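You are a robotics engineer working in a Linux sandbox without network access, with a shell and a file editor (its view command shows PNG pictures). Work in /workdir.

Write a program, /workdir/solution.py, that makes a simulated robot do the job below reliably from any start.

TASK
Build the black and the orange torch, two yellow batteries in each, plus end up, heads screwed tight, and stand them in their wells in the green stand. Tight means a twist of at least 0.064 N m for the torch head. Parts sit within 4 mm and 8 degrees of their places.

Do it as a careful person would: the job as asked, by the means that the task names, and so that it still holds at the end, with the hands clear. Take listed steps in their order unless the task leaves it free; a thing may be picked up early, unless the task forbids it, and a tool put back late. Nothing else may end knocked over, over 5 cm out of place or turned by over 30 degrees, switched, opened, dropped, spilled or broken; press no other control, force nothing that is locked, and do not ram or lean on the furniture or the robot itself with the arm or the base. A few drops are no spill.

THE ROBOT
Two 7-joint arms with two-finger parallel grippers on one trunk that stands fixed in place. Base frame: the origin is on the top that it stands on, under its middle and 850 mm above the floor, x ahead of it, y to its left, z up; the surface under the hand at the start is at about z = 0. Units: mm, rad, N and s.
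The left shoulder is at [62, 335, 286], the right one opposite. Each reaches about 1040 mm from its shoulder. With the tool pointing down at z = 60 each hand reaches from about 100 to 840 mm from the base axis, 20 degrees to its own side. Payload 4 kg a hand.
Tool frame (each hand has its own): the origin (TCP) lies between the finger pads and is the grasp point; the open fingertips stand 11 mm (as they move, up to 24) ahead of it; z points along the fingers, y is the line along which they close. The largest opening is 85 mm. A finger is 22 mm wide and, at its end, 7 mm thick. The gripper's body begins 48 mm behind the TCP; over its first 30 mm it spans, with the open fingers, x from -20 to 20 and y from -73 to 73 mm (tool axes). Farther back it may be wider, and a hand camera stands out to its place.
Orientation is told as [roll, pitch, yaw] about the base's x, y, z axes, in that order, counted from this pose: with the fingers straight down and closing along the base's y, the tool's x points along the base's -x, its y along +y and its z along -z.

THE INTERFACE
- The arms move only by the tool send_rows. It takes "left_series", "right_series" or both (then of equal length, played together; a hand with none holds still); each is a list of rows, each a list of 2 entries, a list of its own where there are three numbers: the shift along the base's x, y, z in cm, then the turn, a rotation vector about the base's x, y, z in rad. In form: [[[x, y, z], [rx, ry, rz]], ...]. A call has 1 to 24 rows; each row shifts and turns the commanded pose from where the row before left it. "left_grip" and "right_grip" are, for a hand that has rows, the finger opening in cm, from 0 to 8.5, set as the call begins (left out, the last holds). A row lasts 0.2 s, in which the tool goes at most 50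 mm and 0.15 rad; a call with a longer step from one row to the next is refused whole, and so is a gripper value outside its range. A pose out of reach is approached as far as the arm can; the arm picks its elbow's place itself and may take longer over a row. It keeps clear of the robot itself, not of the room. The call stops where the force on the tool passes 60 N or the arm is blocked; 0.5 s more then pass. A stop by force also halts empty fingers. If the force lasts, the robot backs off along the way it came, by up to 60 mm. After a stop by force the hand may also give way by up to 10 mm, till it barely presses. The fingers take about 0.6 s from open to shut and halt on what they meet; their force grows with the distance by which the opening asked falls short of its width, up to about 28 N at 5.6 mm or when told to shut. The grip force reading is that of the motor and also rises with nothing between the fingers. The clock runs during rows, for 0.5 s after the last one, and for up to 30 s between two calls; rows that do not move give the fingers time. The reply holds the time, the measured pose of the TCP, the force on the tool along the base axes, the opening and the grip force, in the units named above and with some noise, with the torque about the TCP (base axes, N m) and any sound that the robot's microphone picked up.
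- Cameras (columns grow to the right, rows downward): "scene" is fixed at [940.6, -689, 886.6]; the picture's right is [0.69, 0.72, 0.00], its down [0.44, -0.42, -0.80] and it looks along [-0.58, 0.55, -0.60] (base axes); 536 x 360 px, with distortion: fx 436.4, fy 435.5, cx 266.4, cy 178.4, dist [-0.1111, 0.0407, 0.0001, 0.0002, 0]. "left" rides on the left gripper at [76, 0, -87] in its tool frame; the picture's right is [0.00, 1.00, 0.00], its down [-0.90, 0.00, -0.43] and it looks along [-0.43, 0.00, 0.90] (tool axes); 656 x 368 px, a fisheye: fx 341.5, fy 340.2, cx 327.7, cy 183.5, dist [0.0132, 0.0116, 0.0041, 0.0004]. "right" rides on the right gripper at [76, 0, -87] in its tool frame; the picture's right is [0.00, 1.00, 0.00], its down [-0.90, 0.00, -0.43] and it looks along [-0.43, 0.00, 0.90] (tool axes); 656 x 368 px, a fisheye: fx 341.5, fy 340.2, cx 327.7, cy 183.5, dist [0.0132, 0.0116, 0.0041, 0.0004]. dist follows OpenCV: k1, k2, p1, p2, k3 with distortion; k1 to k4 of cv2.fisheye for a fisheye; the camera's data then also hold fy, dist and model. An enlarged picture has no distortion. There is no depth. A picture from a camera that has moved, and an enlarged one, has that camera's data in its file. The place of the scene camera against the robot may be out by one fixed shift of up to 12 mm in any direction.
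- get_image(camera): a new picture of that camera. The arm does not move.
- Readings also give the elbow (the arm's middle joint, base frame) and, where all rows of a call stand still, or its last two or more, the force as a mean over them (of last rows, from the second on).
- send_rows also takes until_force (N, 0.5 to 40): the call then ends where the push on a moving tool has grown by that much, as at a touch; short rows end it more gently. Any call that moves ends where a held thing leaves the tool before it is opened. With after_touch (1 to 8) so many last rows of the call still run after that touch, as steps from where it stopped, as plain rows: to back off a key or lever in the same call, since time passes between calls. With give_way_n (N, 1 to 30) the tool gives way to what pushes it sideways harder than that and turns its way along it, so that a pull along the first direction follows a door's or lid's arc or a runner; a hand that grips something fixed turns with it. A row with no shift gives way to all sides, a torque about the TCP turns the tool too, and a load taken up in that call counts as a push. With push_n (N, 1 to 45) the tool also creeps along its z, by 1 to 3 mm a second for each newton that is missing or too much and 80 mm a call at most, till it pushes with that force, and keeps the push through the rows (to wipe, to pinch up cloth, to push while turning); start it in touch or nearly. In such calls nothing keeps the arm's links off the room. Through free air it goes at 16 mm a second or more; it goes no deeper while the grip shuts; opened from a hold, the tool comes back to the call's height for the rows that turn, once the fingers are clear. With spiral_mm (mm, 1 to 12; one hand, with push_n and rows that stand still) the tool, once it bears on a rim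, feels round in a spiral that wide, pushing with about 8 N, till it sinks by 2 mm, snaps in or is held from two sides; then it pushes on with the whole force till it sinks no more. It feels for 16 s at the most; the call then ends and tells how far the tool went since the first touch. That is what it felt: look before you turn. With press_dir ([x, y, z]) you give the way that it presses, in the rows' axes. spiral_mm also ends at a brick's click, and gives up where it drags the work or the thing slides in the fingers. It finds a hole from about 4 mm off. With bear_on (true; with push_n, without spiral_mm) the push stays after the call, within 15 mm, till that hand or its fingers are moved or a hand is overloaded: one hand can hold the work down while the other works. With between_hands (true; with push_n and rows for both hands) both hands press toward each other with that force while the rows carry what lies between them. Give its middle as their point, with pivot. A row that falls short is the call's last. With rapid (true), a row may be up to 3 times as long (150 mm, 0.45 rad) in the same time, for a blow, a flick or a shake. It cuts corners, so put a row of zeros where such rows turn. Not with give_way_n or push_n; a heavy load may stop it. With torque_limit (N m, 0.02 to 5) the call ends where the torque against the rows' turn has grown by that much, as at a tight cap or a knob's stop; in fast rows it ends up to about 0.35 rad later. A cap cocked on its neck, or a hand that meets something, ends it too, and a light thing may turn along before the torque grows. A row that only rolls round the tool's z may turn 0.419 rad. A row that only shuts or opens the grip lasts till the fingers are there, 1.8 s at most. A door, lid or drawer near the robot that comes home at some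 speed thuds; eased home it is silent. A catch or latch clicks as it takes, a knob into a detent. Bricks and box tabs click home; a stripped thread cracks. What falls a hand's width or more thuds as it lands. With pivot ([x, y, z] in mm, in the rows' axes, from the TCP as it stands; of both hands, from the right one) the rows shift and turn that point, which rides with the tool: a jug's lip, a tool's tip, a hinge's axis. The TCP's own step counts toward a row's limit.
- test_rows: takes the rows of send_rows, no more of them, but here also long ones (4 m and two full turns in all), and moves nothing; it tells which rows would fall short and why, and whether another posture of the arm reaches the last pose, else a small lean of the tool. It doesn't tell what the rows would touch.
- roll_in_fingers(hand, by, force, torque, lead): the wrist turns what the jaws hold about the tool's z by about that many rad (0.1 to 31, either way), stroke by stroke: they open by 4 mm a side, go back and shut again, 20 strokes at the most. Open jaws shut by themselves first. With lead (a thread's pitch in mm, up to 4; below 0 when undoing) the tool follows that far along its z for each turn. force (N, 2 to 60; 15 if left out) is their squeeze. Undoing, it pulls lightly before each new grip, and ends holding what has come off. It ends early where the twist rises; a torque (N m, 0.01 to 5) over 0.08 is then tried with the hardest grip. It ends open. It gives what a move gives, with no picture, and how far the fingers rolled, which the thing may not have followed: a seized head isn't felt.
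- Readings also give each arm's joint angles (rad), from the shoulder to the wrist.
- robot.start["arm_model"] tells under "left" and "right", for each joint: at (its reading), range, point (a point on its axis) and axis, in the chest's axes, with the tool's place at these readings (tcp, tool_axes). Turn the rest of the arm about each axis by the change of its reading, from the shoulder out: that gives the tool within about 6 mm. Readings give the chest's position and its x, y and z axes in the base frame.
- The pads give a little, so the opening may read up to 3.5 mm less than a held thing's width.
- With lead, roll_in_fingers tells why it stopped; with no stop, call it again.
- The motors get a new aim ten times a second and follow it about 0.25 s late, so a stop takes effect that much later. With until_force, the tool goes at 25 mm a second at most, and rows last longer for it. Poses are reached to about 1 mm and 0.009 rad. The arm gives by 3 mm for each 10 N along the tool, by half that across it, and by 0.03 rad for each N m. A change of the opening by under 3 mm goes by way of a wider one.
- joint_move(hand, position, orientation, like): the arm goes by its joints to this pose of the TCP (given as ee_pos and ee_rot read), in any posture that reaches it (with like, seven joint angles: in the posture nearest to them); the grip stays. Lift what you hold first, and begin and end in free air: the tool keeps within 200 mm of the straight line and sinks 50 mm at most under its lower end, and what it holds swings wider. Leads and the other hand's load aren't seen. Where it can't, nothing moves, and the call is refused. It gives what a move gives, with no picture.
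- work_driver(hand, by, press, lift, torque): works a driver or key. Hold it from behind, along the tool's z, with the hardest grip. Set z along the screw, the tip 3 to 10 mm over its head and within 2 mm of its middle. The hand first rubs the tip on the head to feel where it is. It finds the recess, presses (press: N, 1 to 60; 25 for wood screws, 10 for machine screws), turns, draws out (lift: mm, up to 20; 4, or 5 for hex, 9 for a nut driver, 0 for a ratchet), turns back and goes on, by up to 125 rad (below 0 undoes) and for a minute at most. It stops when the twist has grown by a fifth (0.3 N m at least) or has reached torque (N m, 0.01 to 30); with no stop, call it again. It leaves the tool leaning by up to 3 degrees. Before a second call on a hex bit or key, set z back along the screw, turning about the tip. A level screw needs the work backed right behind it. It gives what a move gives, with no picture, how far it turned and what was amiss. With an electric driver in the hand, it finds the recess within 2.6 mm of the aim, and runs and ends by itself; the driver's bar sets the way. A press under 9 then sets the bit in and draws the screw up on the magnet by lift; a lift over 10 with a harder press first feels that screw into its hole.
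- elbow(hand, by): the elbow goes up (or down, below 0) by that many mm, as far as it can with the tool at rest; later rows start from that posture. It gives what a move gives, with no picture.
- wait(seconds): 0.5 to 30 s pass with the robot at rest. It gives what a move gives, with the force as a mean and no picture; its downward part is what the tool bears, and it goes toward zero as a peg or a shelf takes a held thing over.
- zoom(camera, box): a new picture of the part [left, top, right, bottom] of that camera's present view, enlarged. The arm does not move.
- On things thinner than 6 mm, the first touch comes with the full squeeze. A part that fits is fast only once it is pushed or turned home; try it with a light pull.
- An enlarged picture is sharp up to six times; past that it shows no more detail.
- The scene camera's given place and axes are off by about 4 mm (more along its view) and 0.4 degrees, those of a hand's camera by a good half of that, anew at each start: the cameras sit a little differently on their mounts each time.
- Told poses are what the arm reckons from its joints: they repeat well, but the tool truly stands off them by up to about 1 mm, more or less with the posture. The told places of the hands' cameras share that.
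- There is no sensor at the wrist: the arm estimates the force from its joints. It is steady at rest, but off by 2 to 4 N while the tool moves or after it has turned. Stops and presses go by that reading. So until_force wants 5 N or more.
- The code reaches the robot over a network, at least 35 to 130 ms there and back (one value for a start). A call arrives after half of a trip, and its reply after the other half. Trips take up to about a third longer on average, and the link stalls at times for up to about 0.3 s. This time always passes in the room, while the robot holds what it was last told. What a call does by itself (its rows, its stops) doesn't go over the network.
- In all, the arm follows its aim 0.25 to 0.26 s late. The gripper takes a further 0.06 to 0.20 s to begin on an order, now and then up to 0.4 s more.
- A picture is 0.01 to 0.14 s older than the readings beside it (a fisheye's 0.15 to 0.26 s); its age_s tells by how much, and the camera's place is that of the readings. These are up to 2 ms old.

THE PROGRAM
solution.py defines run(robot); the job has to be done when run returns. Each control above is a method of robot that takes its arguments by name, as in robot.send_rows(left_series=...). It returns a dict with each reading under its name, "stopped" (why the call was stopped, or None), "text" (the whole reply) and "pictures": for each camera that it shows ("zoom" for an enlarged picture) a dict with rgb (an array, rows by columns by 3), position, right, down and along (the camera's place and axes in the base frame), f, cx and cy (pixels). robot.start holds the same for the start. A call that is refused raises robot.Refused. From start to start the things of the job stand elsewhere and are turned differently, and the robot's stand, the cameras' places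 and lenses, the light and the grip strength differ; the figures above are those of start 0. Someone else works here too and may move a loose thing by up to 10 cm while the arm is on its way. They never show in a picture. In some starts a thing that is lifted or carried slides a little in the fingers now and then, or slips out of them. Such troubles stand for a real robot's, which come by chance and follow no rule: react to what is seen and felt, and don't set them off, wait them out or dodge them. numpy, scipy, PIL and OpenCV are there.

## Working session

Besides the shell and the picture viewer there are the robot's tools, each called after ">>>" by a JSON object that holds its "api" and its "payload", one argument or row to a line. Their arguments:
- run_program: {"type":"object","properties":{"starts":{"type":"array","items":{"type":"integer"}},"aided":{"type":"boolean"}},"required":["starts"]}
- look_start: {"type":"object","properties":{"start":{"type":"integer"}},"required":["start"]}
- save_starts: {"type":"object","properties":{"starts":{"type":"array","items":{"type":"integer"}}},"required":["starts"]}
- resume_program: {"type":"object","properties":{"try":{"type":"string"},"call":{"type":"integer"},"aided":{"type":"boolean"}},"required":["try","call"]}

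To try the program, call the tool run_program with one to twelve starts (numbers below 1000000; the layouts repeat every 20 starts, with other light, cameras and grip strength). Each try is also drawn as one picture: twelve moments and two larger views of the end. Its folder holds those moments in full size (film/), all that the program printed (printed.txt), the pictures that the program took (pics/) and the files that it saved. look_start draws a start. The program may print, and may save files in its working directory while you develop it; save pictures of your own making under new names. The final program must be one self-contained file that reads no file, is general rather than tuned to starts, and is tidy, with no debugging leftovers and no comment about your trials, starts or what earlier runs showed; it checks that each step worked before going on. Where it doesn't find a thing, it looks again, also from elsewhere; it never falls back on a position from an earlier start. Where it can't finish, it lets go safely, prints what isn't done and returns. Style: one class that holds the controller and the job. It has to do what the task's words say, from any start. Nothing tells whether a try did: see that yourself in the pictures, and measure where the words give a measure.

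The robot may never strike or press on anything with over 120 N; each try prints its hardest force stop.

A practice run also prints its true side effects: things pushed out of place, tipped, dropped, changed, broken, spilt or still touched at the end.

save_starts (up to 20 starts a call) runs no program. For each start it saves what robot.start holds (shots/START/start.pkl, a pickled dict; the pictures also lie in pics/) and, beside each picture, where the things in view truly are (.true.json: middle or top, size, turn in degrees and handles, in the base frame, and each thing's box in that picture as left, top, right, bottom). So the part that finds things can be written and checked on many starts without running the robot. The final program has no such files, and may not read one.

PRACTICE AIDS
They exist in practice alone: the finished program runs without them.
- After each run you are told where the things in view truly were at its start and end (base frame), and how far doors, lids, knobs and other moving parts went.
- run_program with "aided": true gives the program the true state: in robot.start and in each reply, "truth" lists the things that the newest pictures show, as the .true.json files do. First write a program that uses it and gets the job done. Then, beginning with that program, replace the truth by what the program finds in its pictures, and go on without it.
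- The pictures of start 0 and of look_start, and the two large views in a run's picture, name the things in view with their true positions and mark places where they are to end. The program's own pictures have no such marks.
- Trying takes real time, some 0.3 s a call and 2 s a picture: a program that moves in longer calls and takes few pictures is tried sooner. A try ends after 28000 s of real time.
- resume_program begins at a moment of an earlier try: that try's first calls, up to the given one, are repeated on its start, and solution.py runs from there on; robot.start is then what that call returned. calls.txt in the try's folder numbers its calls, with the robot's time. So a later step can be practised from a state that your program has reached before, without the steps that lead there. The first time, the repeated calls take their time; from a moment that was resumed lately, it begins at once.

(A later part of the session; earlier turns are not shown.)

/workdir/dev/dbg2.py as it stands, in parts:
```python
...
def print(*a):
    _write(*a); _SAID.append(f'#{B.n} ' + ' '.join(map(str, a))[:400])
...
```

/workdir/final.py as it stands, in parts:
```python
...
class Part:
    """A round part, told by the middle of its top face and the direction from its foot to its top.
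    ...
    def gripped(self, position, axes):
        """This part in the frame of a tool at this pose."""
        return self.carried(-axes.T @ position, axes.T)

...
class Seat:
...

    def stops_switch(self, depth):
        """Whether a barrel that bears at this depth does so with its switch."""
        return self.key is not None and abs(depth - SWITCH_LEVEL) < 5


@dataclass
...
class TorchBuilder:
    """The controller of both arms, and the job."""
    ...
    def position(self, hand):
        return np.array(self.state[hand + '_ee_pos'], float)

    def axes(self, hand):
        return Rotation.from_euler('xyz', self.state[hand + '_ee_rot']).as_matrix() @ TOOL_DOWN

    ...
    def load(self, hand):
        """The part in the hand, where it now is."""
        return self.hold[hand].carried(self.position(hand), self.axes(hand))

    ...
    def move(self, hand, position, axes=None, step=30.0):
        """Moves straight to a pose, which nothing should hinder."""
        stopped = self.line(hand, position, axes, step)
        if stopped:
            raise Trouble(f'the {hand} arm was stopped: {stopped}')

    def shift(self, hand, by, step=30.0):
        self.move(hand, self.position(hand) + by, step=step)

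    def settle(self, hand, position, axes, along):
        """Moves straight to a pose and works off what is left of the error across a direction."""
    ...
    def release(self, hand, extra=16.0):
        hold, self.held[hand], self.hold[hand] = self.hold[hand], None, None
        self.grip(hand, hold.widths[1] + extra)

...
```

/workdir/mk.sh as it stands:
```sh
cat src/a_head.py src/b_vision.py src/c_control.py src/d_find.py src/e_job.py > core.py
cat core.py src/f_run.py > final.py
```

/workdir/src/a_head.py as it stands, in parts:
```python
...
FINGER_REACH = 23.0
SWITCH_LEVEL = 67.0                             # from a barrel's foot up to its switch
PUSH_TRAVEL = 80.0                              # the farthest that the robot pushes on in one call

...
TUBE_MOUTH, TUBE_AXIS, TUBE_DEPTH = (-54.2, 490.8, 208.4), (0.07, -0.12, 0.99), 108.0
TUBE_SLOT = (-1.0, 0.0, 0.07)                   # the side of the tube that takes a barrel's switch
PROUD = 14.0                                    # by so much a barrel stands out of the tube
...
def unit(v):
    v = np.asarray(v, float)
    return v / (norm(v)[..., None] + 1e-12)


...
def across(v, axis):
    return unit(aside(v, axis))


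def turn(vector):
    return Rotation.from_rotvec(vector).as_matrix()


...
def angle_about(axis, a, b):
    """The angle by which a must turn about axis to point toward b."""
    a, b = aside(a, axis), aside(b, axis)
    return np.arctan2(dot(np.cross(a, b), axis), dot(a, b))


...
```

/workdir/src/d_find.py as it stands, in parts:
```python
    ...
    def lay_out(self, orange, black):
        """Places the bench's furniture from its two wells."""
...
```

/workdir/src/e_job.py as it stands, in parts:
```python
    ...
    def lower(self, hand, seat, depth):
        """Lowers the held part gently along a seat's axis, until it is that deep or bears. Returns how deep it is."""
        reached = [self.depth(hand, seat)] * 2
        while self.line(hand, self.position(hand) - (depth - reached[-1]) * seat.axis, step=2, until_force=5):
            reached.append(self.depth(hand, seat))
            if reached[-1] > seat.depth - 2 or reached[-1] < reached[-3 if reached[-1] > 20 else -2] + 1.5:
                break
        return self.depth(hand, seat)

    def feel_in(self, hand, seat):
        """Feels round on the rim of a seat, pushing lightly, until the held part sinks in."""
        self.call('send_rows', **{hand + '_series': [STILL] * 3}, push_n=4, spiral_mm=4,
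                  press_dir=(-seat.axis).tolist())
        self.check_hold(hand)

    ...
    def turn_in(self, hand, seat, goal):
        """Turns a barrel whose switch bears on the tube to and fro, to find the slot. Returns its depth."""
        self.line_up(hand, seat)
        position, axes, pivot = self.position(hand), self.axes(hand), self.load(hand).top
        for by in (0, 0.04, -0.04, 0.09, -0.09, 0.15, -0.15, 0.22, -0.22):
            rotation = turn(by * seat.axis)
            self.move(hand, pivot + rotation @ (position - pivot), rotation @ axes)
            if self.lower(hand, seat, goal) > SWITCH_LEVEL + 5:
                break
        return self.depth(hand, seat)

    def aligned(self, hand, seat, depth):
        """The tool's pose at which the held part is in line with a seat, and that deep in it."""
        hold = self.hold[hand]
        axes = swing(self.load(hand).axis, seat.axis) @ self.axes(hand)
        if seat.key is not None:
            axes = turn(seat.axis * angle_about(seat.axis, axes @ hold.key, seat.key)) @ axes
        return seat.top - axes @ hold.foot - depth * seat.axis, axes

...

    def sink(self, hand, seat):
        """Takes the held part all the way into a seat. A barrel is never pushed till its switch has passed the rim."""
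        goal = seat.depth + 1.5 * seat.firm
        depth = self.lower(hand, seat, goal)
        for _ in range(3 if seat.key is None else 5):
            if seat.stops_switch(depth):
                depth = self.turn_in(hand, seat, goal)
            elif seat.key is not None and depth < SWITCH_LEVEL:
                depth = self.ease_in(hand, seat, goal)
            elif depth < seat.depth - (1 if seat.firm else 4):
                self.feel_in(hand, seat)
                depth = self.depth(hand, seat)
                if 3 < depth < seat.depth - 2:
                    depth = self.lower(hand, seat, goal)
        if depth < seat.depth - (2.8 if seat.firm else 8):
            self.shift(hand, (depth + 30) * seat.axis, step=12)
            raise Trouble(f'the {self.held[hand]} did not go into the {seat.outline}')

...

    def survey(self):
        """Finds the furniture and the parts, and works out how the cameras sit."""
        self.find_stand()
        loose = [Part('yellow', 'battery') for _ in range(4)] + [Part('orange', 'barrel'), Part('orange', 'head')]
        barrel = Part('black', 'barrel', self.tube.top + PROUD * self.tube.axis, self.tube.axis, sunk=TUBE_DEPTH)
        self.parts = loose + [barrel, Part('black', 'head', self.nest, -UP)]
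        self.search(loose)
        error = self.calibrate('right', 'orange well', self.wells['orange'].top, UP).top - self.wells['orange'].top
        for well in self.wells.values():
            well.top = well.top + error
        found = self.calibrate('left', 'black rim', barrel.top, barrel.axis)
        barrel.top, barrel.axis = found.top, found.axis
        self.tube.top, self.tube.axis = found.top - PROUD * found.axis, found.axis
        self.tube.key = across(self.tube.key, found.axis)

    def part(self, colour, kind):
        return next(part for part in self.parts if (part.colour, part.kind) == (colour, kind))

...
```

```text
truly, at the end (base frame, mm): torch barrel middle [395.0, -182.0, 67.0], turned -106.0 degrees; long life battery middle [396.0, -268.0, 47.0], turned 71.0 degrees; long life battery middle [396.0, -268.0, 97.0], turned 23.0 degrees; torch barrel middle [395.0, -267.0, 67.0], turned -120.0 degrees; long life battery middle [396.0, -184.0, 47.0], turned -118.0 degrees; long life battery middle [396.0, -184.0, 97.0], turned 6.0 degrees; torch head middle [396.0, -183.0, 133.0], turned -145.0 degrees; torch head middle [396.0, -267.0, 133.0], turned -151.0 degrees; tester contact slider middle [230.0, -477.0, 40.0], slid to 30.0 (shut 0.0, open 30.0); battery test button middle [192.0, -470.0, 26.0], slid to -0.0 (shut 0.0, open 3.0); torch head middle [500.0, -438.0, 135.0], turned -87.0 degrees; blackened torch bulb middle [365.0, -450.0, 19.0], turned -90.0 degrees; acrylic post middle [95.0, 566.0, 39.0], turned -90.0 degrees; acrylic post middle [95.0, 614.0, 39.0], turned -90.0 degrees; green torch switch middle [481.0, -439.0, 87.0], slid to 0.0 (shut 0.0, open 7.0); battery tester middle [217.0, -435.0, 24.0], turned -90.0 degrees
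truly, parts that move: black torch switch slides from 0 (shut) to 7 (open) mm: -0 at the start, -0 to -0 on the way, -0 at the end; sprung fixture plate slides from 0 (shut) to 4 (open) mm: -0 at the start, -0 to 0.2 on the way, -0 at the end; orange torch switch slides from 0 (shut) to 7 (open) mm: 0 at the start, 0 to 7 on the way, 7 at the end; limit switch roller lever turns from 0 (shut) to 9 (open) degrees: -0 at the start, -0 to -0 on the way, -0 at the end; blue torch switch slides from 0 (shut) to 7 (open) mm: 0 at the start, 0 to 0 on the way, 0 at the end; red torch switch slides from 0 (shut) to 7 (open) mm: 0 at the start, 0 to 0 on the way, 0 at the end; tester contact slider slides from 0 (shut) to 30 (open) mm: 30 at the start, 30 to 30 on the way, 30 at the end; battery test button slides from 0 (shut) to 3 (open) mm: -0 at the start, -0 to -0 on the way, -0 at the end
the orange barrel did not go into the tube
Both torches are built and stand in their wells.

start 192: the program ran to its end; ended at 587 s after 330 calls; force stops 0; side effects: none; picture: runs/051_start192/film.png
truly, at the start (base frame, mm): torch barrel middle [388.0, 220.0, 162.0], turned -81.0 degrees; long life battery middle [538.0, 162.0, 25.0], turned 114.0 degrees; long life battery middle [121.0, -7.0, 25.0], turned 149.0 degrees; torch barrel middle [47.0, -109.0, 61.0], turned 66.0 degrees; long life battery middle [139.0, -204.0, 25.0], turned -114.0 degrees; long life battery middle [176.0, -69.0, 25.0], turned 141.0 degrees; torch head middle [373.0, 127.0, 51.0], turned -90.0 degrees; torch head middle [242.0, -157.0, 15.0], turned -32.0 degrees; black torch switch middle [370.0, 215.0, 181.0], slid to -0.0 (shut 0.0, open 7.0); torch head middle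 [550.0, -358.0, 135.0], turned -82.0 degrees; optical fibre middle [422.0, 224.0, 97.0]; optical fibre middle [359.0, 259.0, 106.0]; sprung fixture plate middle [374.0, 195.0, 57.0], slid to -0.0 (shut 0.0, open 4.0); torch head middle [550.0, -423.0, 135.0], turned -102.0 degrees; alkaline battery middle [347.0, -296.0, 29.0], turned -40.0 degrees; limit switch roller lever middle [343.0, 65.0, 26.0], turned to -0.0 degrees (shut 0.0, open 9.0)
truly, at the end (base frame, mm): torch barrel middle [444.0, -233.0, 67.0], turned -149.0 degrees; long life battery middle [444.0, -235.0, 47.0], turned 48.0 degrees; long life battery middle [444.0, -234.0, 97.0], turned 115.0 degrees; torch barrel middle [446.0, -317.0, 67.0], turned 165.0 degrees; long life battery middle [445.0, -318.0, 97.0], turned -165.0 degrees; long life battery middle [445.0, -318.0, 47.0], turned -29.0 degrees; torch head middle [444.0, -234.0, 133.0], turned 172.0 degrees; torch head middle [445.0, -318.0, 133.0], turned -96.0 degrees; tester contact slider middle [280.0, -527.0, 40.0], slid to 30.0 (shut 0.0, open 30.0); battery test button middle [242.0, -520.0, 26.0], slid to -0.0 (shut 0.0, open 3.0); acrylic post middle [145.0, 564.0, 39.0], turned -90.0 degrees; battery tester middle [267.0, -485.0, 24.0], turned -90.0 degrees; acrylic post middle [145.0, 516.0, 39.0], turned -90.0 degrees; blackened torch bulb middle [415.0, -500.0, 19.0], turned -90.0 degrees; post holder middle [145.0, 540.0, 10.0], turned -90.0 degrees; torch head middle [550.0, -488.0, 135.0], turned -87.0 degrees
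truly, parts that move: black torch switch slides from 0 (shut) to 7 (open) mm: -0 at the start, -0 to -0 on the way, -0 at the end; sprung fixture plate slides from 0 (shut) to 4 (open) mm: -0 at the start, -0 to 0.2 on the way, -0 at the end; limit switch roller lever turns from 0 (shut) to 9 (open) degrees: -0 at the start, -0 to 0.1 on the way, -0 at the end; orange torch switch slides from 0 (shut) to 7 (open) mm: 0 at the start, 0 to 0 on the way, -0 at the end; blue torch switch slides from 0 (shut) to 7 (open) mm: 0 at the start, 0 to 0 on the way, 0 at the end; red torch switch slides from 0 (shut) to 7 (open) mm: 0 at the start, 0 to 0 on the way, 0 at the end; tester contact slider slides from 0 (shut) to 30 (open) mm: 30 at the start, 30 to 30 on the way, 30 at the end; battery test button slides from 0 (shut) to 3 (open) mm: -0 at the start, -0 to -0 on the way, -0 at the end
Both torches are built and stand in their wells.

start 193: the program ran to its end; ended at 580 s after 339 calls; force stops 0; side effects: none; picture: runs/051_start193/film.png
truly, at the start (base frame, mm): torch barrel middle [388.0, 221.0, 162.0], turned -81.0 degrees; long life battery middle [165.0, -154.0, 25.0], turned -144.0 degrees; long life battery middle [112.0, -82.0, 25.0], turned 49.0 degrees; torch barrel middle [339.0, -97.0, 61.0], turned 88.0 degrees; long life battery middle [283.0, 161.0, 25.0], turned 21.0 degrees; long life battery middle [215.0, -183.0, 25.0], turned 16.0 degrees; torch head middle [373.0, 127.0, 51.0], turned -90.0 degrees; torch head middle [288.0, -170.0, 15.0], turned -36.0 degrees; black torch switch middle [370.0, 215.0, 181.0], slid to -0.0 (shut 0.0, open 7.0); inspection lamp switch middle [525.0, -148.0, 441.0], turned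 to -18.0 degrees (shut -18.0, open 18.0); optical fibre middle [422.0, 224.0, 97.0]; optical fibre middle [358.0, 259.0, 106.0]; sprung fixture plate middle [374.0, 195.0, 57.0], slid to -0.0 (shut 0.0, open 4.0); orange torch switch middle [358.0, -97.0, 79.0], slid to 0.0 (shut 0.0, open 7.0); optical fibre middle [400.0, -2.0, 60.0]; limit switch roller lever middle [343.0, 66.0, 26.0], turned to -0.0 degrees (shut 0.0, open 9.0)
truly, at the end (base frame, mm): torch barrel middle [445.0, -233.0, 67.0], turned -45.0 degrees; long life battery middle [446.0, -318.0, 47.0], turned -126.0 degrees; long life battery middle [446.0, -232.0, 97.0], turned 154.0 degrees; torch barrel middle [445.0, -317.0, 67.0], turned -104.0 degrees; long life battery middle [446.0, -232.0, 47.0], turned 27.0 degrees; long life battery middle [446.0, -317.0, 97.0], turned 40.0 degrees; torch head middle [446.0, -232.0, 133.0], turned 49.0 degrees; torch head middle [446.0, -318.0, 133.0], turned -7.0 degrees; tester contact slider middle [280.0, -527.0, 40.0], slid to 30.0 (shut 0.0, open 30.0); battery test button middle [242.0, -520.0, 26.0], slid to -0.0 (shut 0.0, open 3.0); acrylic post middle [145.0, 564.0, 39.0], turned -90.0 degrees; acrylic post middle [145.0, 516.0, 39.0], turned -90.0 degrees; battery tester middle [268.0, -485.0, 24.0], turned -90.0 degrees; blackened torch bulb middle [415.0, -500.0, 19.0], turned -90.0 degrees; post holder middle [145.0, 540.0, 10.0], turned -90.0 degrees; torch head middle [550.0, -488.0, 135.0], turned -87.0 degrees
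truly, parts that move: black torch switch slides from 0 (shut) to 7 (open) mm: -0 at the start, -0 to -0 on the way, -0 at the end; inspection lamp switch turns from -18 (shut) to 18 (open) degrees: -18 at the start, -18 to -18 on the way, -18 at the end; sprung fixture plate slides from 0 (shut) to 4 (open) mm: -0 at the start, -0 to 0.1 on the way, -0 at the end; orange torch switch slides from 0 (shut) to 7 (open) mm: 0 at the start, 0 to 7 on the way, 7 at the end; limit switch roller lever turns from 0 (shut) to 9 (open) degrees: -0 at the start, -0 to -0 on the way, -0 at the end; blue torch switch slides from 0 (shut) to 7 (open) mm: 0 at the start, 0 to 0 on the way, 0 at the end; red torch switch slides from 0 (shut) to 7 (open) mm: 0 at the start, 0 to 0 on the way, 0 at the end; tester contact slider slides from 0 (shut) to 30 (open) mm: 30 at the start, 30 to 30 on the way, 30 at the end
the orange torch slipped from the left hand
Both torches are built and stand in their wells.

start 194: the program ran to its end; ended at 598 s after 360 calls; force stops 0; side effects: none; picture: runs/051_start194/film.png
truly, at the start (base frame, mm): torch barrel middle [338.0, 220.0, 162.0], turned -81.0 degrees; long life battery middle [136.0, -183.0, 25.0], turned 17.0 degrees; long life battery middle [108.0, -66.0, 25.0], turned 117.0 degrees; torch barrel middle [252.0, -156.0, 61.0], turned 48.0 degrees; long life battery middle [217.0, 116.0, 25.0], turned -27.0 degrees; long life battery middle [326.0, -135.0, 25.0], turned 157.0 degrees; torch head middle [323.0, 127.0, 51.0], turned -90.0 degrees; torch head middle [242.0, -53.0, 15.0], turned -82.0 degrees; inspection lamp switch middle [475.0, -148.0, 441.0], turned to -18.0 degrees (shut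 -18.0, open 18.0); black torch switch middle [320.0, 215.0, 181.0], slid to -0.0 (shut 0.0, open 7.0); torch head middle [500.0, -358.0, 135.0], turned -82.0 degrees; orange torch switch middle [266.0, -169.0, 79.0], slid to 0.0 (shut 0.0, open 7.0); blue torch switch middle [481.0, -360.0, 87.0], slid to 0.0 (shut 0.0, open 7.0); torch head middle [500.0, -423.0, 135.0], turned -102.0 degrees; torch middle [499.0, -358.0, 69.0], turned -82.0 degrees; optical fibre middle [372.0, 224.0, 97.0]
truly, at the end (base frame, mm): torch barrel middle [395.0, -233.0, 67.0], turned -166.0 degrees; long life battery middle [396.0, -319.0, 97.0], turned 103.0 degrees; long life battery middle [396.0, -319.0, 47.0], turned 84.0 degrees; torch barrel middle [395.0, -318.0, 67.0], turned -45.0 degrees; torch head middle [396.0, -233.0, 133.0], turned 141.0 degrees; torch head middle [395.0, -318.0, 133.0], turned -14.0 degrees; tester contact slider middle [230.0, -527.0, 40.0], slid to 30.0 (shut 0.0, open 30.0); torch head middle [500.0, -488.0, 135.0], turned -87.0 degrees; battery test button middle [192.0, -520.0, 26.0], slid to -0.0 (shut 0.0, open 3.0); blackened torch bulb middle [365.0, -500.0, 19.0], turned -90.0 degrees; green torch switch middle [480.0, -489.0, 87.0], slid to 0.0 (shut 0.0, open 7.0); battery tester middle [217.0, -485.0, 24.0], turned -90.0 degrees; torch head middle [500.0, -423.0, 135.0], turned -102.0 degrees; torch bulb middle [365.0, -460.0, 19.0], turned -90.0 degrees; bulb rack middle [365.0, -480.0, 8.0], turned -90.0 degrees; acrylic post middle [95.0, 564.0, 39.0], turned -90.0 degrees
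truly, parts that move: inspection lamp switch turns from -18 (shut) to 18 (open) degrees: -18 at the start, -18 to -18 on the way, -18 at the end; black torch switch slides from 0 (shut) to 7 (open) mm: -0 at the start, -0 to -0 on the way, -0 at the end; orange torch switch slides from 0 (shut) to 7 (open) mm: 0 at the start, 0 to 0 on the way, -0 at the end; blue torch switch slides from 0 (shut) to 7 (open) mm: 0 at the start, 0 to 0 on the way, 0 at the end; red torch switch slides from 0 (shut) to 7 (open) mm: 0 at the start, 0 to 0 on the way, 0 at the end; tester contact slider slides from 0 (shut) to 30 (open) mm: 30 at the start, 30 to 30 on the way, 30 at the end; battery test button slides from 0 (shut) to 3 (open) mm: -0 at the start, -0 to -0 on the way, -0 at the end; green torch switch slides from 0 (shut) to 7 (open) mm: 0 at the start, 0 to 0 on the way, 0 at the end
the yellow battery is not where it was
the yellow battery is not where it was
Both torches are built and stand in their wells.

start 195: the program ran to its end; ended at 528 s after 331 calls; force stops 0; side effects: none; picture: runs/051_start195/film.png
truly, at the start (base frame, mm): torch barrel middle [388.0, 270.0, 162.0], turned -81.0 degrees; long life battery middle [92.0, 7.0, 25.0], turned 58.0 degrees; long life battery middle [243.0, -14.0, 25.0], turned 162.0 degrees; torch barrel middle [264.0, -159.0, 61.0], turned 175.0 degrees; long life battery middle [168.0, -1.0, 25.0], turned 172.0 degrees; long life battery middle [330.0, -108.0, 25.0], turned 88.0 degrees; torch head middle [373.0, 177.0, 51.0], turned -90.0 degrees; torch head middle [256.0, -81.0, 15.0], turned -80.0 degrees; inspection lamp switch middle [525.0, -98.0, 441.0], turned to -18.0 degrees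 (shut -18.0, open 18.0); black torch switch middle [370.0, 265.0, 181.0], slid to -0.0 (shut 0.0, open 7.0); optical fibre middle [359.0, 309.0, 106.0]; optical fibre middle [422.0, 274.0, 97.0]; orange torch switch middle [265.0, -140.0, 79.0], slid to 0.0 (shut 0.0, open 7.0); sprung fixture plate middle [374.0, 245.0, 57.0], slid to -0.0 (shut 0.0, open 4.0); optical fibre middle [400.0, 48.0, 60.0]; limit switch roller lever middle [343.0, 115.0, 26.0], turned to -0.0 degrees (shut 0.0, open 9.0)
truly, at the end (base frame, mm): torch barrel middle [445.0, -183.0, 67.0], turned -128.0 degrees; long life battery middle [447.0, -267.0, 97.0], turned 149.0 degrees; long life battery middle [445.0, -184.0, 47.0], turned 168.0 degrees; torch barrel middle [445.0, -268.0, 67.0], turned -45.0 degrees; long life battery middle [444.0, -184.0, 97.0], turned -180.0 degrees; long life battery middle [447.0, -268.0, 47.0], turned 177.0 degrees; torch head middle [445.0, -183.0, 133.0], turned -155.0 degrees; torch head middle [446.0, -267.0, 133.0], turned 7.0 degrees; tester contact slider middle [280.0, -477.0, 40.0], slid to 30.0 (shut 0.0, open 30.0); acrylic post middle [145.0, 566.0, 39.0], turned -90.0 degrees; battery test button middle [242.0, -470.0, 26.0], slid to -0.0 (shut 0.0, open 3.0); acrylic post middle [145.0, 614.0, 39.0], turned -90.0 degrees; battery tester middle [267.0, -435.0, 24.0], turned -90.0 degrees; post holder middle [145.0, 590.0, 10.0], turned -90.0 degrees; blackened torch bulb middle [415.0, -450.0, 19.0], turned -90.0 degrees; optical fibre middle [359.0, 309.0, 106.0]
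truly, parts that move: inspection lamp switch turns from -18 (shut) to 18 (open) degrees: -18 at the start, -18 to -18 on the way, -18 at the end; black torch switch slides from 0 (shut) to 7 (open) mm: -0 at the start, -0 to -0 on the way, -0 at the end; orange torch switch slides from 0 (shut) to 7 (open) mm: 0 at the start, 0 to 7 on the way, 7 at the end; sprung fixture plate slides from 0 (shut) to 4 (open) mm: -0 at the start, -0 to -0 on the way, -0 at the end; limit switch roller lever turns from 0 (shut) to 9 (open) degrees: -0 at the start, -0 to -0 on the way, -0 at the end; blue torch switch slides from 0 (shut) to 7 (open) mm: 0 at the start, 0 to 0 on the way, 0 at the end; red torch switch slides from 0 (shut) to 7 (open) mm: 0 at the start, 0 to 0 on the way, 0 at the end; tester contact slider slides from 0 (shut) to 30 (open) mm: 30 at the start, 30 to 30 on the way, 30 at the end
the black torch slipped from the left hand
Both torches are built and stand in their wells.

start 196: the program ran to its end; ended at 616 s after 348 calls; force stops 0; side effects: none; picture: runs/051_start196/film.png
truly, at the start (base frame, mm): torch barrel middle [388.0, 171.0, 162.0], turned -81.0 degrees; long life battery middle [263.0, -22.0, 25.0], turned 120.0 degrees; long life battery middle [314.0, -154.0, 25.0], turned 152.0 degrees; torch barrel middle [162.0, 92.0, 61.0], turned 134.0 degrees; long life battery middle [129.0, -193.0, 25.0], turned 150.0 degrees; long life battery middle [168.0, -23.0, 25.0], turned 95.0 degrees; torch head middle [373.0, 77.0, 51.0], turned -90.0 degrees; torch head middle [245.0, -145.0, 15.0], turned -81.0 degrees; torch head middle [550.0, -408.0, 135.0], turned -82.0 degrees; inspection lamp switch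 middle [525.0, -198.0, 441.0], turned to -18.0 degrees (shut -18.0, open 18.0); torch head middle [550.0, -472.0, 135.0], turned -102.0 degrees; torch head middle [550.0, -538.0, 135.0], turned -87.0 degrees; red torch switch middle [531.0, -468.0, 87.0], slid to 0.0 (shut 0.0, open 7.0); optical fibre middle [422.0, 174.0, 97.0]; torch middle [549.0, -408.0, 69.0], turned -82.0 degrees; green torch switch middle [531.0, -539.0, 87.0], slid to 0.0 (shut 0.0, open 7.0)
truly, at the end (base frame, mm): torch barrel middle [446.0, -283.0, 67.0], turned -135.0 degrees; long life battery middle [446.0, -284.0, 47.0], turned 85.0 degrees; long life battery middle [446.0, -368.0, 47.0], turned 81.0 degrees; torch barrel middle [446.0, -367.0, 67.0], turned -150.0 degrees; long life battery middle [445.0, -368.0, 97.0], turned 127.0 degrees; long life battery middle [446.0, -284.0, 97.0], turned 92.0 degrees; torch head middle [446.0, -283.0, 133.0], turned 128.0 degrees; torch head middle [446.0, -367.0, 133.0], turned -118.0 degrees; tester contact slider middle [280.0, -577.0, 40.0], slid to 30.0 (shut 0.0, open 30.0); battery test button middle [242.0, -570.0, 26.0], slid to -0.0 (shut 0.0, open 3.0); battery tester middle [268.0, -535.0, 24.0], turned -90.0 degrees; acrylic post middle [145.0, 514.0, 39.0], turned -90.0 degrees; blackened torch bulb middle [415.0, -550.0, 19.0], turned -90.0 degrees; torch head middle [550.0, -538.0, 135.0], turned -87.0 degrees; acrylic post middle [145.0, 466.0, 39.0], turned -90.0 degrees; torch bulb middle [415.0, -510.0, 19.0], turned -90.0 degrees
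truly, parts that move: inspection lamp switch turns from -18 (shut) to 18 (open) degrees: -18 at the start, -18 to -18 on the way, -18 at the end; red torch switch slides from 0 (shut) to 7 (open) mm: 0 at the start, 0 to 0 on the way, 0 at the end; green torch switch slides from 0 (shut) to 7 (open) mm: 0 at the start, 0 to 0 on the way, 0 at the end; sprung fixture plate slides from 0 (shut) to 4 (open) mm: -0 at the start, -0 to 0.2 on the way, -0 at the end; limit switch roller lever turns from 0 (shut) to 9 (open) degrees: -0 at the start, -0 to -0 on the way, -0 at the end; black torch switch slides from 0 (shut) to 7 (open) mm: -0 at the start, -0 to -0 on the way, -0 at the end; orange torch switch slides from 0 (shut) to 7 (open) mm: 0 at the start, 0 to 0 on the way, -0 at the end; blue torch switch slides from 0 (shut) to 7 (open) mm: 0 at the start, 0 to 0 on the way, 0 at the end
Both torches are built and stand in their wells.

start 197: the program ran to its end; ended at 555 s after 318 calls; force stops 0; side effects: none; picture: runs/051_start197/film.png
truly, at the start (base frame, mm): torch barrel middle [388.0, 170.0, 162.0], turned -81.0 degrees; long life battery middle [168.0, 87.0, 25.0], turned 39.0 degrees; long life battery middle [249.0, -134.0, 25.0], turned -178.0 degrees; torch barrel middle [214.0, -53.0, 61.0], turned 52.0 degrees; long life battery middle [295.0, -174.0, 25.0], turned -2.0 degrees; long life battery middle [348.0, -142.0, 25.0], turned -109.0 degrees; torch head middle [373.0, 77.0, 51.0], turned -90.0 degrees; torch head middle [253.0, -247.0, 15.0], turned -59.0 degrees; inspection lamp switch middle [525.0, -198.0, 441.0], turned to -18.0 degrees (shut -18.0, open 18.0); black torch switch middle [370.0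, 165.0, 181.0], slid to -0.0 (shut 0.0, open 7.0); torch head middle [550.0, -408.0, 135.0], turned -82.0 degrees; alkaline battery middle [347.0, -346.0, 29.0], turned -40.0 degrees; optical fibre middle [359.0, 209.0, 106.0]; optical fibre middle [422.0, 174.0, 97.0]; torch head middle [550.0, -473.0, 135.0], turned -102.0 degrees; rechargeable battery middle [295.0, -344.0, 29.0], turned -90.0 degrees
truly, at the end (base frame, mm): torch barrel middle [444.0, -284.0, 67.0], turned -135.0 degrees; long life battery middle [444.0, -285.0, 47.0], turned 13.0 degrees; long life battery middle [445.0, -367.0, 47.0], turned 135.0 degrees; torch barrel middle [445.0, -366.0, 67.0], turned -151.0 degrees; long life battery middle [445.0, -367.0, 97.0], turned -40.0 degrees; long life battery middle [444.0, -285.0, 97.0], turned -131.0 degrees; torch head middle [445.0, -284.0, 133.0], turned 157.0 degrees; torch head middle [446.0, -366.0, 133.0], turned -86.0 degrees; tester contact slider middle [280.0, -577.0, 40.0], slid to 30.0 (shut 0.0, open 30.0); battery test button middle [242.0, -570.0, 26.0], slid to -0.0 (shut 0.0, open 3.0); battery tester middle [267.0, -535.0, 24.0], turned -90.0 degrees; acrylic post middle [145.0, 514.0, 39.0], turned -90.0 degrees; blackened torch bulb middle [415.0, -550.0, 19.0], turned -90.0 degrees; torch head middle [550.0, -538.0, 135.0], turned -87.0 degrees; acrylic post middle [145.0, 466.0, 39.0], turned -90.0 degrees; torch bulb middle [415.0, -510.0, 19.0], turned -90.0 degrees
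truly, parts that move: inspection lamp switch turns from -18 (shut) to 18 (open) degrees: -18 at the start, -18 to -18 on the way, -18 at the end; black torch switch slides from 0 (shut) to 7 (open) mm: -0 at the start, -0 to -0 on the way, -0 at the end; orange torch switch slides from 0 (shut) to 7 (open) mm: 0 at the start, 0 to 7 on the way, 7 at the end; tester contact slider slides from 0 (shut) to 30 (open) mm: 30 at the start, 30 to 30 on the way, 30 at the end; battery test button slides from 0 (shut) to 3 (open) mm: -0 at the start, -0 to -0 on the way, -0 at the end; sprung fixture plate slides from 0 (shut) to 4 (open) mm: -0 at the start, -0 to 0.1 on the way, -0 at the end; limit switch roller lever turns from 0 (shut) to 9 (open) degrees: -0 at the start, -0 to -0 on the way, -0 at the end
Both torches are built and stand in their wells.

start 198: the program ran to its end; ended at 538 s after 325 calls; force stops 0; side effects: none; picture: runs/051_start198/film.png
truly, at the start (base frame, mm): torch barrel middle [388.0, 221.0, 162.0], turned -81.0 degrees; long life battery middle [99.0, -77.0, 25.0], turned -65.0 degrees; long life battery middle [500.0, 157.0, 25.0], turned 177.0 degrees; torch barrel middle [228.0, 23.0, 61.0], turned 74.0 degrees; long life battery middle [370.0, -139.0, 25.0], turned -166.0 degrees; long life battery middle [93.0, 25.0, 25.0], turned 1.0 degrees; torch head middle [373.0, 127.0, 51.0], turned -90.0 degrees; torch head middle [304.0, -125.0, 15.0], turned -69.0 degrees; inspection lamp switch middle [525.0, -148.0, 441.0], turned to -18.0 degrees (shut -18.0, open 18.0); black torch switch middle [370.0, 215.0, 181.0], slid to -0.0 (shut 0.0, open 7.0); optical fibre middle [422.0, 224.0, 97.0];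 optical fibre middle [358.0, 259.0, 106.0]; sprung fixture plate middle [374.0, 195.0, 57.0], slid to -0.0 (shut 0.0, open 4.0); optical fibre middle [400.0, -2.0, 60.0]; limit switch roller lever middle [343.0, 66.0, 26.0], turned to -0.0 degrees (shut 0.0, open 9.0); orange torch switch middle [246.0, 18.0, 79.0], slid to 0.0 (shut 0.0, open 7.0)
truly, at the end (base frame, mm): torch barrel middle [445.0, -234.0, 67.0], turned -45.0 degrees; long life battery middle [445.0, -317.0, 97.0], turned -45.0 degrees; torch barrel middle [445.0, -317.0, 67.0], turned -121.0 degrees; long life battery middle [446.0, -235.0, 97.0], turned -76.0 degrees; long life battery middle [445.0, -317.0, 47.0], turned 4.0 degrees; torch head middle [445.0, -234.0, 133.0], turned 51.0 degrees; torch head middle [445.0, -317.0, 133.0], turned -71.0 degrees; tester contact slider middle [280.0, -527.0, 40.0], slid to 30.0 (shut 0.0, open 30.0); battery test button middle [242.0, -520.0, 26.0], slid to -0.0 (shut 0.0, open 3.0); acrylic post middle [145.0, 564.0, 39.0], turned -90.0 degrees; battery tester middle [268.0, -485.0, 24.0], turned -90.0 degrees; acrylic post middle [145.0, 516.0, 39.0], turned -90.0 degrees; blackened torch bulb middle [415.0, -500.0, 19.0], turned -90.0 degrees; post holder middle [145.0, 540.0, 10.0], turned -90.0 degrees; torch head middle [550.0, -488.0, 135.0], turned -87.0 degrees; torch bulb middle [415.0, -460.0, 19.0], turned -90.0 degrees
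truly, parts that move: inspection lamp switch turns from -18 (shut) to 18 (open) degrees: -18 at the start, -18 to -18 on the way, -18 at the end; black torch switch slides from 0 (shut) to 7 (open) mm: -0 at the start, -0 to -0 on the way, -0 at the end; sprung fixture plate slides from 0 (shut) to 4 (open) mm: -0 at the start, -0 to 0.5 on the way, -0 at the end; limit switch roller lever turns from 0 (shut) to 9 (open) degrees: -0 at the start, -0 to 0.6 on the way, -0 at the end; orange torch switch slides from 0 (shut) to 7 (open) mm: 0 at the start, 0 to 7 on the way, 7 at the end; blue torch switch slides from 0 (shut) to 7 (open) mm: 0 at the start, 0 to 0 on the way, 0 at the end; red torch switch slides from 0 (shut) to 7 (open) mm: 0 at the start, 0 to 0 on the way, 0 at the end; tester contact slider slides from 0 (shut) to 30 (open) mm: 30 at the start, 30 to 30 on the way, 30 at the end
the yellow battery is not where it was
Both torches are built and stand in their wells.

start 199: the program ran to its end; ended at 568 s after 342 calls; force stops 0; side effects: none; picture: runs/051_start199/film.png
truly, at the start (base frame, mm): torch barrel middle [338.0, 270.0, 162.0], turned -81.0 degrees; long life battery middle [46.0, -141.0, 25.0], turned 166.0 degrees; long life battery middle [209.0, -157.0, 25.0], turned -39.0 degrees; torch barrel middle [101.0, -95.0, 61.0], turned -89.0 degrees; long life battery middle [317.0, -116.0, 25.0], turned -147.0 degrees; long life battery middle [154.0, -40.0, 25.0], turned 92.0 degrees; torch head middle [323.0, 177.0, 51.0], turned -90.0 degrees; torch head middle [242.0, -56.0, 15.0], turned -57.0 degrees; inspection lamp switch middle [475.0, -98.0, 441.0], turned to -18.0 degrees (shut -18.0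, open 18.0); black torch switch middle [320.0, 265.0, 181.0], slid to -0.0 (shut 0.0, open 7.0); optical fibre middle [372.0, 274.0, 97.0]; optical fibre middle [309.0, 309.0, 106.0]; torch head middle [500.0, -308.0, 135.0], turned -82.0 degrees; sprung fixture plate middle [324.0, 245.0, 57.0], slid to -0.0 (shut 0.0, open 4.0); torch head middle [500.0, -373.0, 135.0], turned -102.0 degrees; limit switch roller lever middle [293.0, 115.0, 26.0], turned to -0.0 degrees (shut 0.0, open 9.0)
truly, at the end (base frame, mm): torch barrel middle [395.0, -183.0, 67.0], turned -106.0 degrees; long life battery middle [395.0, -267.0, 47.0], turned -137.0 degrees; torch barrel middle [394.0, -266.0, 67.0], turned -120.0 degrees; long life battery middle [396.0, -184.0, 97.0], turned -123.0 degrees; torch head middle [396.0, -183.0, 133.0], turned -142.0 degrees; torch head middle [395.0, -266.0, 133.0], turned -140.0 degrees; tester contact slider middle [230.0, -477.0, 40.0], slid to 30.0 (shut 0.0, open 30.0); battery test button middle [192.0, -470.0, 26.0], slid to -0.0 (shut 0.0, open 3.0); torch head middle [500.0, -438.0, 135.0], turned -87.0 degrees; blackened torch bulb middle [365.0, -450.0, 19.0], turned -90.0 degrees; green torch switch middle [481.0, -439.0, 87.0], slid to 0.0 (shut 0.0, open 7.0); battery tester middle [217.0, -435.0, 24.0], turned -90.0 degrees; optical fibre middle [309.0, 309.0, 106.0]; torch bulb middle [365.0, -410.0, 19.0], turned -90.0 degrees; bulb rack middle [365.0, -430.0, 8.0], turned -90.0 degrees; torch head middle [500.0, -373.0, 135.0], turned -102.0 degrees
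truly, parts that move: inspection lamp switch turns from -18 (shut) to 18 (open) degrees: -18 at the start, -18 to -18 on the way, -18 at the end; black torch switch slides from 0 (shut) to 7 (open) mm: -0 at the start, -0 to -0 on the way, -0 at the end; sprung fixture plate slides from 0 (shut) to 4 (open) mm: -0 at the start, -0 to 0.4 on the way, -0 at the end; limit switch roller lever turns from 0 (shut) to 9 (open) degrees: -0 at the start, -0 to 0.5 on the way, -0 at the end; orange torch switch slides from 0 (shut) to 7 (open) mm: 0 at the start, 0 to 0 on the way, -0 at the end; blue torch switch slides from 0 (shut) to 7 (open) mm: 0 at the start, 0 to 0 on the way, 0 at the end; red torch switch slides from 0 (shut) to 7 (open) mm: 0 at the start, 0 to 0 on the way, 0 at the end; tester contact slider slides from 0 (shut) to 30 (open) mm: 30 at the start, 30 to 30 on the way, 30 at the end
the yellow battery is not where it was
Both torches are built and stand in their wells.
```

```bash
cd /workdir && cp -r src src_bak11 && cp src_bak10/a_head.py src_bak10/d_find.py src/ && python3 - <<'EOF'
def sub(p, a, b):
    s = open(p).read(); assert s.count(a) == 1, (p, a, s.count(a)); open(p, 'w').write(s.replace(a, b))
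old = open('src_bak10/e_job.py').read(); s = open('src/e_job.py').read()
cut = lambda t: t[t.index("    def survey(self):"):t.index("    def part(self, colour, kind):")]
s = s.replace(cut(s), cut(old))
a, b = s.index("    def sink(self, hand, seat):"), s.index("        if depth < seat.depth - (2.8 if seat.firm else 8):")
s = s[:a] + '''    def sink(self, hand, seat):
        """Takes the held part all the way into a seat. A barrel is never pushed, as that could slide its switch."""
        goal = seat.depth + 1.5 * seat.firm
        depth = self.lower(hand, seat, goal)
        for _ in range(3):
            if seat.key is None and depth < seat.depth - (1 if seat.firm else 4):
                self.feel_in(hand, seat)
                depth = self.depth(hand, seat)
                if 3 < depth < seat.depth - 2:
                    depth = self.lower(hand, seat, goal)
            elif seat.key is not None and depth < seat.depth - 6:
                depth = (self.ease_in if depth < SWITCH_LEVEL - 5 else self.turn_in)(hand, seat, goal)
''' + s[b:]
open('src/e_job.py', 'w').write(s)
sub('src/e_job.py', "            if self.lower(hand, seat, goal) > SWITCH_LEVEL + 5:\n", "            if self.lower(hand, seat, goal) > seat.depth - 6:\n")
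sub('src/b_vision.py', '''
    def stops_switch(self, depth):
        """Whether a barrel that bears at this depth does so with its switch."""
        return self.key is not None and abs(depth - SWITCH_LEVEL) < 5
''', '')
EOF
sh mk.sh; grep -n stops_switch final.py; diff final.py final_042.py | head -80
grep -v "^def run\|TorchBuilder(robot).work" final.py > solution.py && cat >> solution.py <<'EOF'
def run(robot):
    import pickle
    class R: start = pickle.load(open('/workdir/shots/180/start.pkl', 'rb'))
    b = TorchBuilder(R); b.robot = robot; b.state = {**b.state, **robot.start}
    b.lay_out(np.array([395.0, -267.5, 40.]), np.array([395.0, -183.5, 40.]))
    ax = unit([0.07, -0.12, 0.99]); key = across(np.array([-0.98, -0.2, 0.04]), ax)
    top = np.array([342, 263, 217.]) + 61 * ax
    b.tube.axis, b.tube.top, b.tube.key = ax, top - (122 - 52.5) * ax, key
    part = Part('orange', 'barrel', top, ax, key=key)
    b.parts = [part]
    b.held['right'], b.hold['right'] = part, part.gripped(b.position('right'), b.axes('right'))
    b.move('right', b.position('right') + 5 * ax + 1.8 * key)
    b.lower('right', b.tube, 62)
    pivot = b.tube.top
    p, a = b.aligned('right', b.tube, 61)
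    for by in (2, 0, -2, -4, -6, -8, -10, -12, -15, -10, -8, -6, -4, -2, 0, 2, 4):
        R_ = turn(np.radians(by) * ax)
        b.settle('right', pivot + R_ @ (p - pivot), R_ @ a, ax)
        d = b.lower('right', b.tube, 95)
        e = b.load('right').top - b.tube.top
        print('yaw %.1f' % (-79 + np.degrees(angle_about(ax, key, b.load('right').key))), 'depth %.1f key %.1f side %.1f' % (d, e @ key, e @ np.cross(ax, key)))
        b.shift('right', (d - 60) * ax)
    b.tube.key = turn(np.radians(-12) * ax) @ key
    b.settle('right', *b.aligned('right', b.tube, 60), ax)
    t = b.state['clock']
    b.sink('right', b.tube)
    print('sunk', b.depth('right', b.tube), b.state['clock'] - t)
    b.release('right'); b.shift('right', 45 * ax, step=20)
EOF
python3 -c "import solution"
```

```text
660a661,664
>     def stops_switch(self, depth):
>         """Whether a barrel that bears at this depth does so with its switch."""
>         return self.key is not None and abs(depth - SWITCH_LEVEL) < 5
> 
1712,1721d1715
<     def ease_in(self, hand, seat, goal):
<         """Tries a barrel that sticks short of its switch a little to each side, gently. Returns its depth."""
<         stuck, beside = self.depth(hand, seat), np.cross(seat.axis, seat.key)
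<         position, axes = self.aligned(hand, seat, stuck - 5)
<         for shift in np.kron([[1.8], [3.0]], [seat.key, beside, -seat.key, -beside]):
<             self.move(hand, position + shift, axes)
<             if self.lower(hand, seat, goal) > min(stuck + 5, SWITCH_LEVEL - 4):
<                 break
<         return self.depth(hand, seat)
< 
1729c1723
<             if self.lower(hand, seat, goal) > seat.depth - 6:
---
>             if self.lower(hand, seat, goal) > SWITCH_LEVEL + 5:
1746,1761d1739
<     def sink(self, hand, seat):
<         """Takes the held part all the way into a seat. A barrel is never pushed, as that could slide its switch."""
<         goal = seat.depth + 1.5 * seat.firm
<         depth = self.lower(hand, seat, goal)
<         for _ in range(3):
<             if seat.key is None and depth < seat.depth - (1 if seat.firm else 4):
<                 self.feel_in(hand, seat)
<                 depth = self.depth(hand, seat)
<                 if 3 < depth < seat.depth - 2:
<                     depth = self.lower(hand, seat, goal)
<             elif seat.key is not None and depth < seat.depth - 6:
<                 depth = (self.ease_in if depth < SWITCH_LEVEL - 5 else self.turn_in)(hand, seat, goal)
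<         if depth < seat.depth - (2.8 if seat.firm else 8):
<             self.shift(hand, (depth + 30) * seat.axis, step=12)
<             raise Trouble(f'the {self.held[hand]} did not go into the {seat.outline}')
< 
1780c1758,1770
<         self.sink(hand, seat)
---
>         goal = seat.depth + 1.5 * seat.firm
>         depth = self.lower(hand, seat, goal)
>         for _ in range(3):
>             if seat.stops_switch(depth):
>                 depth = self.turn_in(hand, seat, goal)
>             elif depth < seat.depth - (1 if seat.firm else 4):
>                 self.feel_in(hand, seat)
>                 depth = self.depth(hand, seat)
>                 if 3 < depth < seat.depth - 2 and not seat.stops_switch(depth):
>                     depth = self.lower(hand, seat, goal)
>         if depth < seat.depth - (2.8 if seat.firm else 8):
>             self.shift(hand, (depth + 30) * seat.axis, step=12)
>             raise Trouble(f'the {part} did not go into the {seat.outline}')
```

>>> {"api": "resume_program", "payload": {
  "try": "runs/044_start180",
  "call": 219
}}

```text
start 180: the program ran to its end; ended at 499 s after 97 calls; force stops 0; side effects: none; picture: runs/052_start180/film.png
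truly, at the start (base frame, mm): torch barrel middle [338.0, 270.0, 162.0], turned -81.0 degrees; long life battery middle [493.0, 229.0, 25.0], turned -31.0 degrees; long life battery middle [284.0, -174.0, 25.0], turned -2.0 degrees; torch barrel middle [287.0, -124.0, 61.0], turned -67.0 degrees; long life battery middle [71.0, -133.0, 25.0], turned 52.0 degrees; long life battery middle [157.0, 161.0, 25.0], turned 106.0 degrees; torch head middle [323.0, 177.0, 51.0], turned -90.0 degrees; torch head middle [207.0, -97.0, 15.0], turned -87.0 degrees; inspection lamp switch middle [475.0, -98.0, 441.0], turned to -18.0 degrees (shut -18.0, open 18.0); black torch switch middle [320.0, 265.0, 181.0], slid to -0.0 (shut 0.0, open 7.0); optical fibre middle [372.0, 274.0, 97.0]; optical fibre middle [309.0, 309.0, 106.0]; sprung fixture plate middle [324.0, 245.0, 57.0], slid to -0.0 (shut 0.0, open 4.0); torch head middle [500.0, -308.0, 135.0], turned -82.0 degrees; limit switch roller lever middle [293.0, 115.0, 26.0], turned to -0.0 degrees (shut 0.0, open 9.0); torch head middle [500.0, -373.0, 135.0], turned -102.0 degrees
truly, at the end (base frame, mm): torch barrel middle [395.0, -183.0, 67.0], turned -105.0 degrees; long life battery middle [284.0, -174.0, 25.0], turned -2.0 degrees; torch barrel middle [338.0, 270.0, 162.0], turned -85.0 degrees; long life battery middle [71.0, -133.0, 25.0], turned 52.0 degrees; torch head middle [396.0, -183.0, 133.0], turned -146.0 degrees; torch head middle [207.0, -97.0, 15.0], turned -87.0 degrees; orange torch switch middle [321.0, 265.0, 188.0], slid to 7.0 (shut 0.0, open 7.0); optical fibre middle [372.0, 274.0, 97.0]; optical fibre middle [309.0, 309.0, 106.0]; sprung fixture plate middle [324.0, 245.0, 57.0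], slid to -0.0 (shut 0.0, open 4.0); limit switch roller lever middle [293.0, 115.0, 26.0], turned to -0.0 degrees (shut 0.0, open 9.0); optical fibre middle [350.0, 48.0, 60.0]; banana plug middle [448.0, 159.0, 6.0], turned -62.0 degrees; acrylic post middle [95.0, 566.0, 39.0], turned -90.0 degrees; acrylic post middle [95.0, 614.0, 39.0], turned -90.0 degrees; post holder middle [95.0, 590.0, 10.0], turned -90.0 degrees
truly, parts that move: inspection lamp switch turns from -18 (shut) to 18 (open) degrees: -18 at the start, -18 to -18 on the way, -18 at the end; black torch switch slides from 0 (shut) to 7 (open) mm: -0 at the start, -0 to -0 on the way, -0 at the end; sprung fixture plate slides from 0 (shut) to 4 (open) mm: -0 at the start, -0 to -0 on the way, -0 at the end; limit switch roller lever turns from 0 (shut) to 9 (open) degrees: -0 at the start, -0 to -0 on the way, -0 at the end; orange torch switch slides from 0 (shut) to 7 (open) mm: -0 at the start, -0 to 7 on the way, 7 at the end
yaw -76.9 depth 67.9 key -0.5 side 0.5
yaw -78.9 depth 93.1 key -0.3 side 0.2
yaw -81.1 depth 93.9 key 0.1 side 0.2
yaw -83.2 depth 93.6 key 0.2 side 0.4
yaw -84.7 depth 94.9 key -0.2 side 0.1
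yaw -87.2 depth 94.1 key -0.5 side -0.6
yaw -88.8 depth 93.0 key -0.2 side 0.1
yaw -90.7 depth 80.6 key -0.4 side 0.1
yaw -94.4 depth 80.5 key -0.2 side 0.2
yaw -88.7 depth 93.5 key -0.1 side -0.1
yaw -87.4 depth 93.4 key -0.4 side 0.1
yaw -84.9 depth 93.3 key -0.3 side -0.1
yaw -83.2 depth 94.8 key -0.5 side 0.1
yaw -80.9 depth 93.6 key -0.4 side 0.2
yaw -79.3 depth 94.7 key -0.4 side 0.0
yaw -77.0 depth 80.8 key -0.6 side 0.4
yaw -74.6 depth 67.7 key -0.1 side 0.5
sunk 94.27424240085146 13.199999999999989
```

```bash
cd /workdir && cp src_bak11/a_head.py src_bak11/d_find.py src/ && python3 - <<'EOF'
def sub(p, a, b):
    s = open(p).read(); assert s.count(a) == 1, (p, a, s.count(a)); open(p, 'w').write(s.replace(a, b))
old = open('src_bak11/e_job.py').read(); s = open('src/e_job.py').read()
cut = lambda t: t[t.index("    def survey(self):"):t.index("    def part(self, colour, kind):")]
open('src/e_job.py', 'w').write(s.replace(cut(s), cut(old)))
sub('src/a_head.py', "TUBE_SLOT = (-1.0, 0.0, 0.07)                   #", "TUBE_SLOT = (-0.99, -0.113, 0.06)               #")
sub('src/a_head.py', "SWITCH_LEVEL = 67.0                             # from a barrel's foot up to its switch\n",
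    "SWITCH_LEVEL, SLIDER_LEVEL = 67.0, 74.0         # from a barrel's foot up to its switch, and to the slider on that\n")
sub('src/e_job.py', '''reached[-2] + 1.5:
                break
''' if False else '''            if reached[-1] > seat.depth - 2 or reached[-1] < reached[-3 if reached[-1] > 20 else -2] + 1.5:
                break
''', '''            stuck = reached[-1] < reached[-3 if reached[-1] > 20 else -2] + 1.5
            if stuck or reached[-1] > seat.depth - 2 or abs(reached[-1] - SLIDER_LEVEL) < 2.5:
                break
''')
sub('src/e_job.py', "for by in (0, 0.04, -0.04, 0.09, -0.09, 0.15, -0.15, 0.22, -0.22):", "for by in (0, -0.04, 0.04, 0.09, -0.09, 0.15, -0.15, 0.22, -0.22):")
EOF
sh mk.sh; awk 'length>120' final.py; diff final.py final_051.py; timeout 60 python3 dev/mock.py 8 | cut -c1-150; cp final.py final_053.py; cp final.py solution.py; python3 -c "import solution"
```

```text
26c26
< SWITCH_LEVEL, SLIDER_LEVEL = 67.0, 74.0         # from a barrel's foot up to its switch, and to the slider on that
---
> SWITCH_LEVEL = 67.0                             # from a barrel's foot up to its switch
61c61
< TUBE_SLOT = (-0.99, -0.113, 0.06)               # the side of the tube that takes a barrel's switch
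---
> TUBE_SLOT = (-1.0, 0.0, 0.07)                   # the side of the tube that takes a barrel's switch
661a662,665
>     def stops_switch(self, depth):
>         """Whether a barrel that bears at this depth does so with its switch."""
>         return self.key is not None and abs(depth - SWITCH_LEVEL) < 5
> 
1675,1676c1679
<             stuck = reached[-1] < reached[-3 if reached[-1] > 20 else -2] + 1.5
<             if stuck or reached[-1] > seat.depth - 2 or abs(reached[-1] - SLIDER_LEVEL) < 2.5:
---
>             if reached[-1] > seat.depth - 2 or reached[-1] < reached[-3 if reached[-1] > 20 else -2] + 1.5:
1726c1729
<         for by in (0, -0.04, 0.04, 0.09, -0.09, 0.15, -0.15, 0.22, -0.22):
---
>         for by in (0, 0.04, -0.04, 0.09, -0.09, 0.15, -0.15, 0.22, -0.22):
1729c1732
<             if self.lower(hand, seat, goal) > seat.depth - 6:
---
>             if self.lower(hand, seat, goal) > SWITCH_LEVEL + 5:
1747c1750
<         """Takes the held part all the way into a seat. A barrel is never pushed, as that could slide its switch."""
---
>         """Takes the held part all the way into a seat. A barrel is never pushed till its switch has passed the rim."""
1750,1751c1753,1758
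<         for _ in range(3):
<             if seat.key is None and depth < seat.depth - (1 if seat.firm else 4):
---
>         for _ in range(3 if seat.key is None else 5):
>             if seat.stops_switch(depth):
>                 depth = self.turn_in(hand, seat, goal)
>             elif seat.key is not None and depth < SWITCH_LEVEL:
>                 depth = self.ease_in(hand, seat, goal)
>             elif depth < seat.depth - (1 if seat.firm else 4):
1756,1757d1762
<             elif seat.key is not None and depth < seat.depth - 6:
<                 depth = (self.ease_in if depth < SWITCH_LEVEL - 5 else self.turn_in)(hand, seat, goal)
Both torches are built and stand in their wells.
8 (0, 0) sim 425 calls 197 cpu 4 10 ybat:r15 ybat:r-15 bhea:r-165 bhea:l-0 btor:l-0 obar:l-0 ybat:r30 ybat:r15 ohea:l-0 otor:l-15
```

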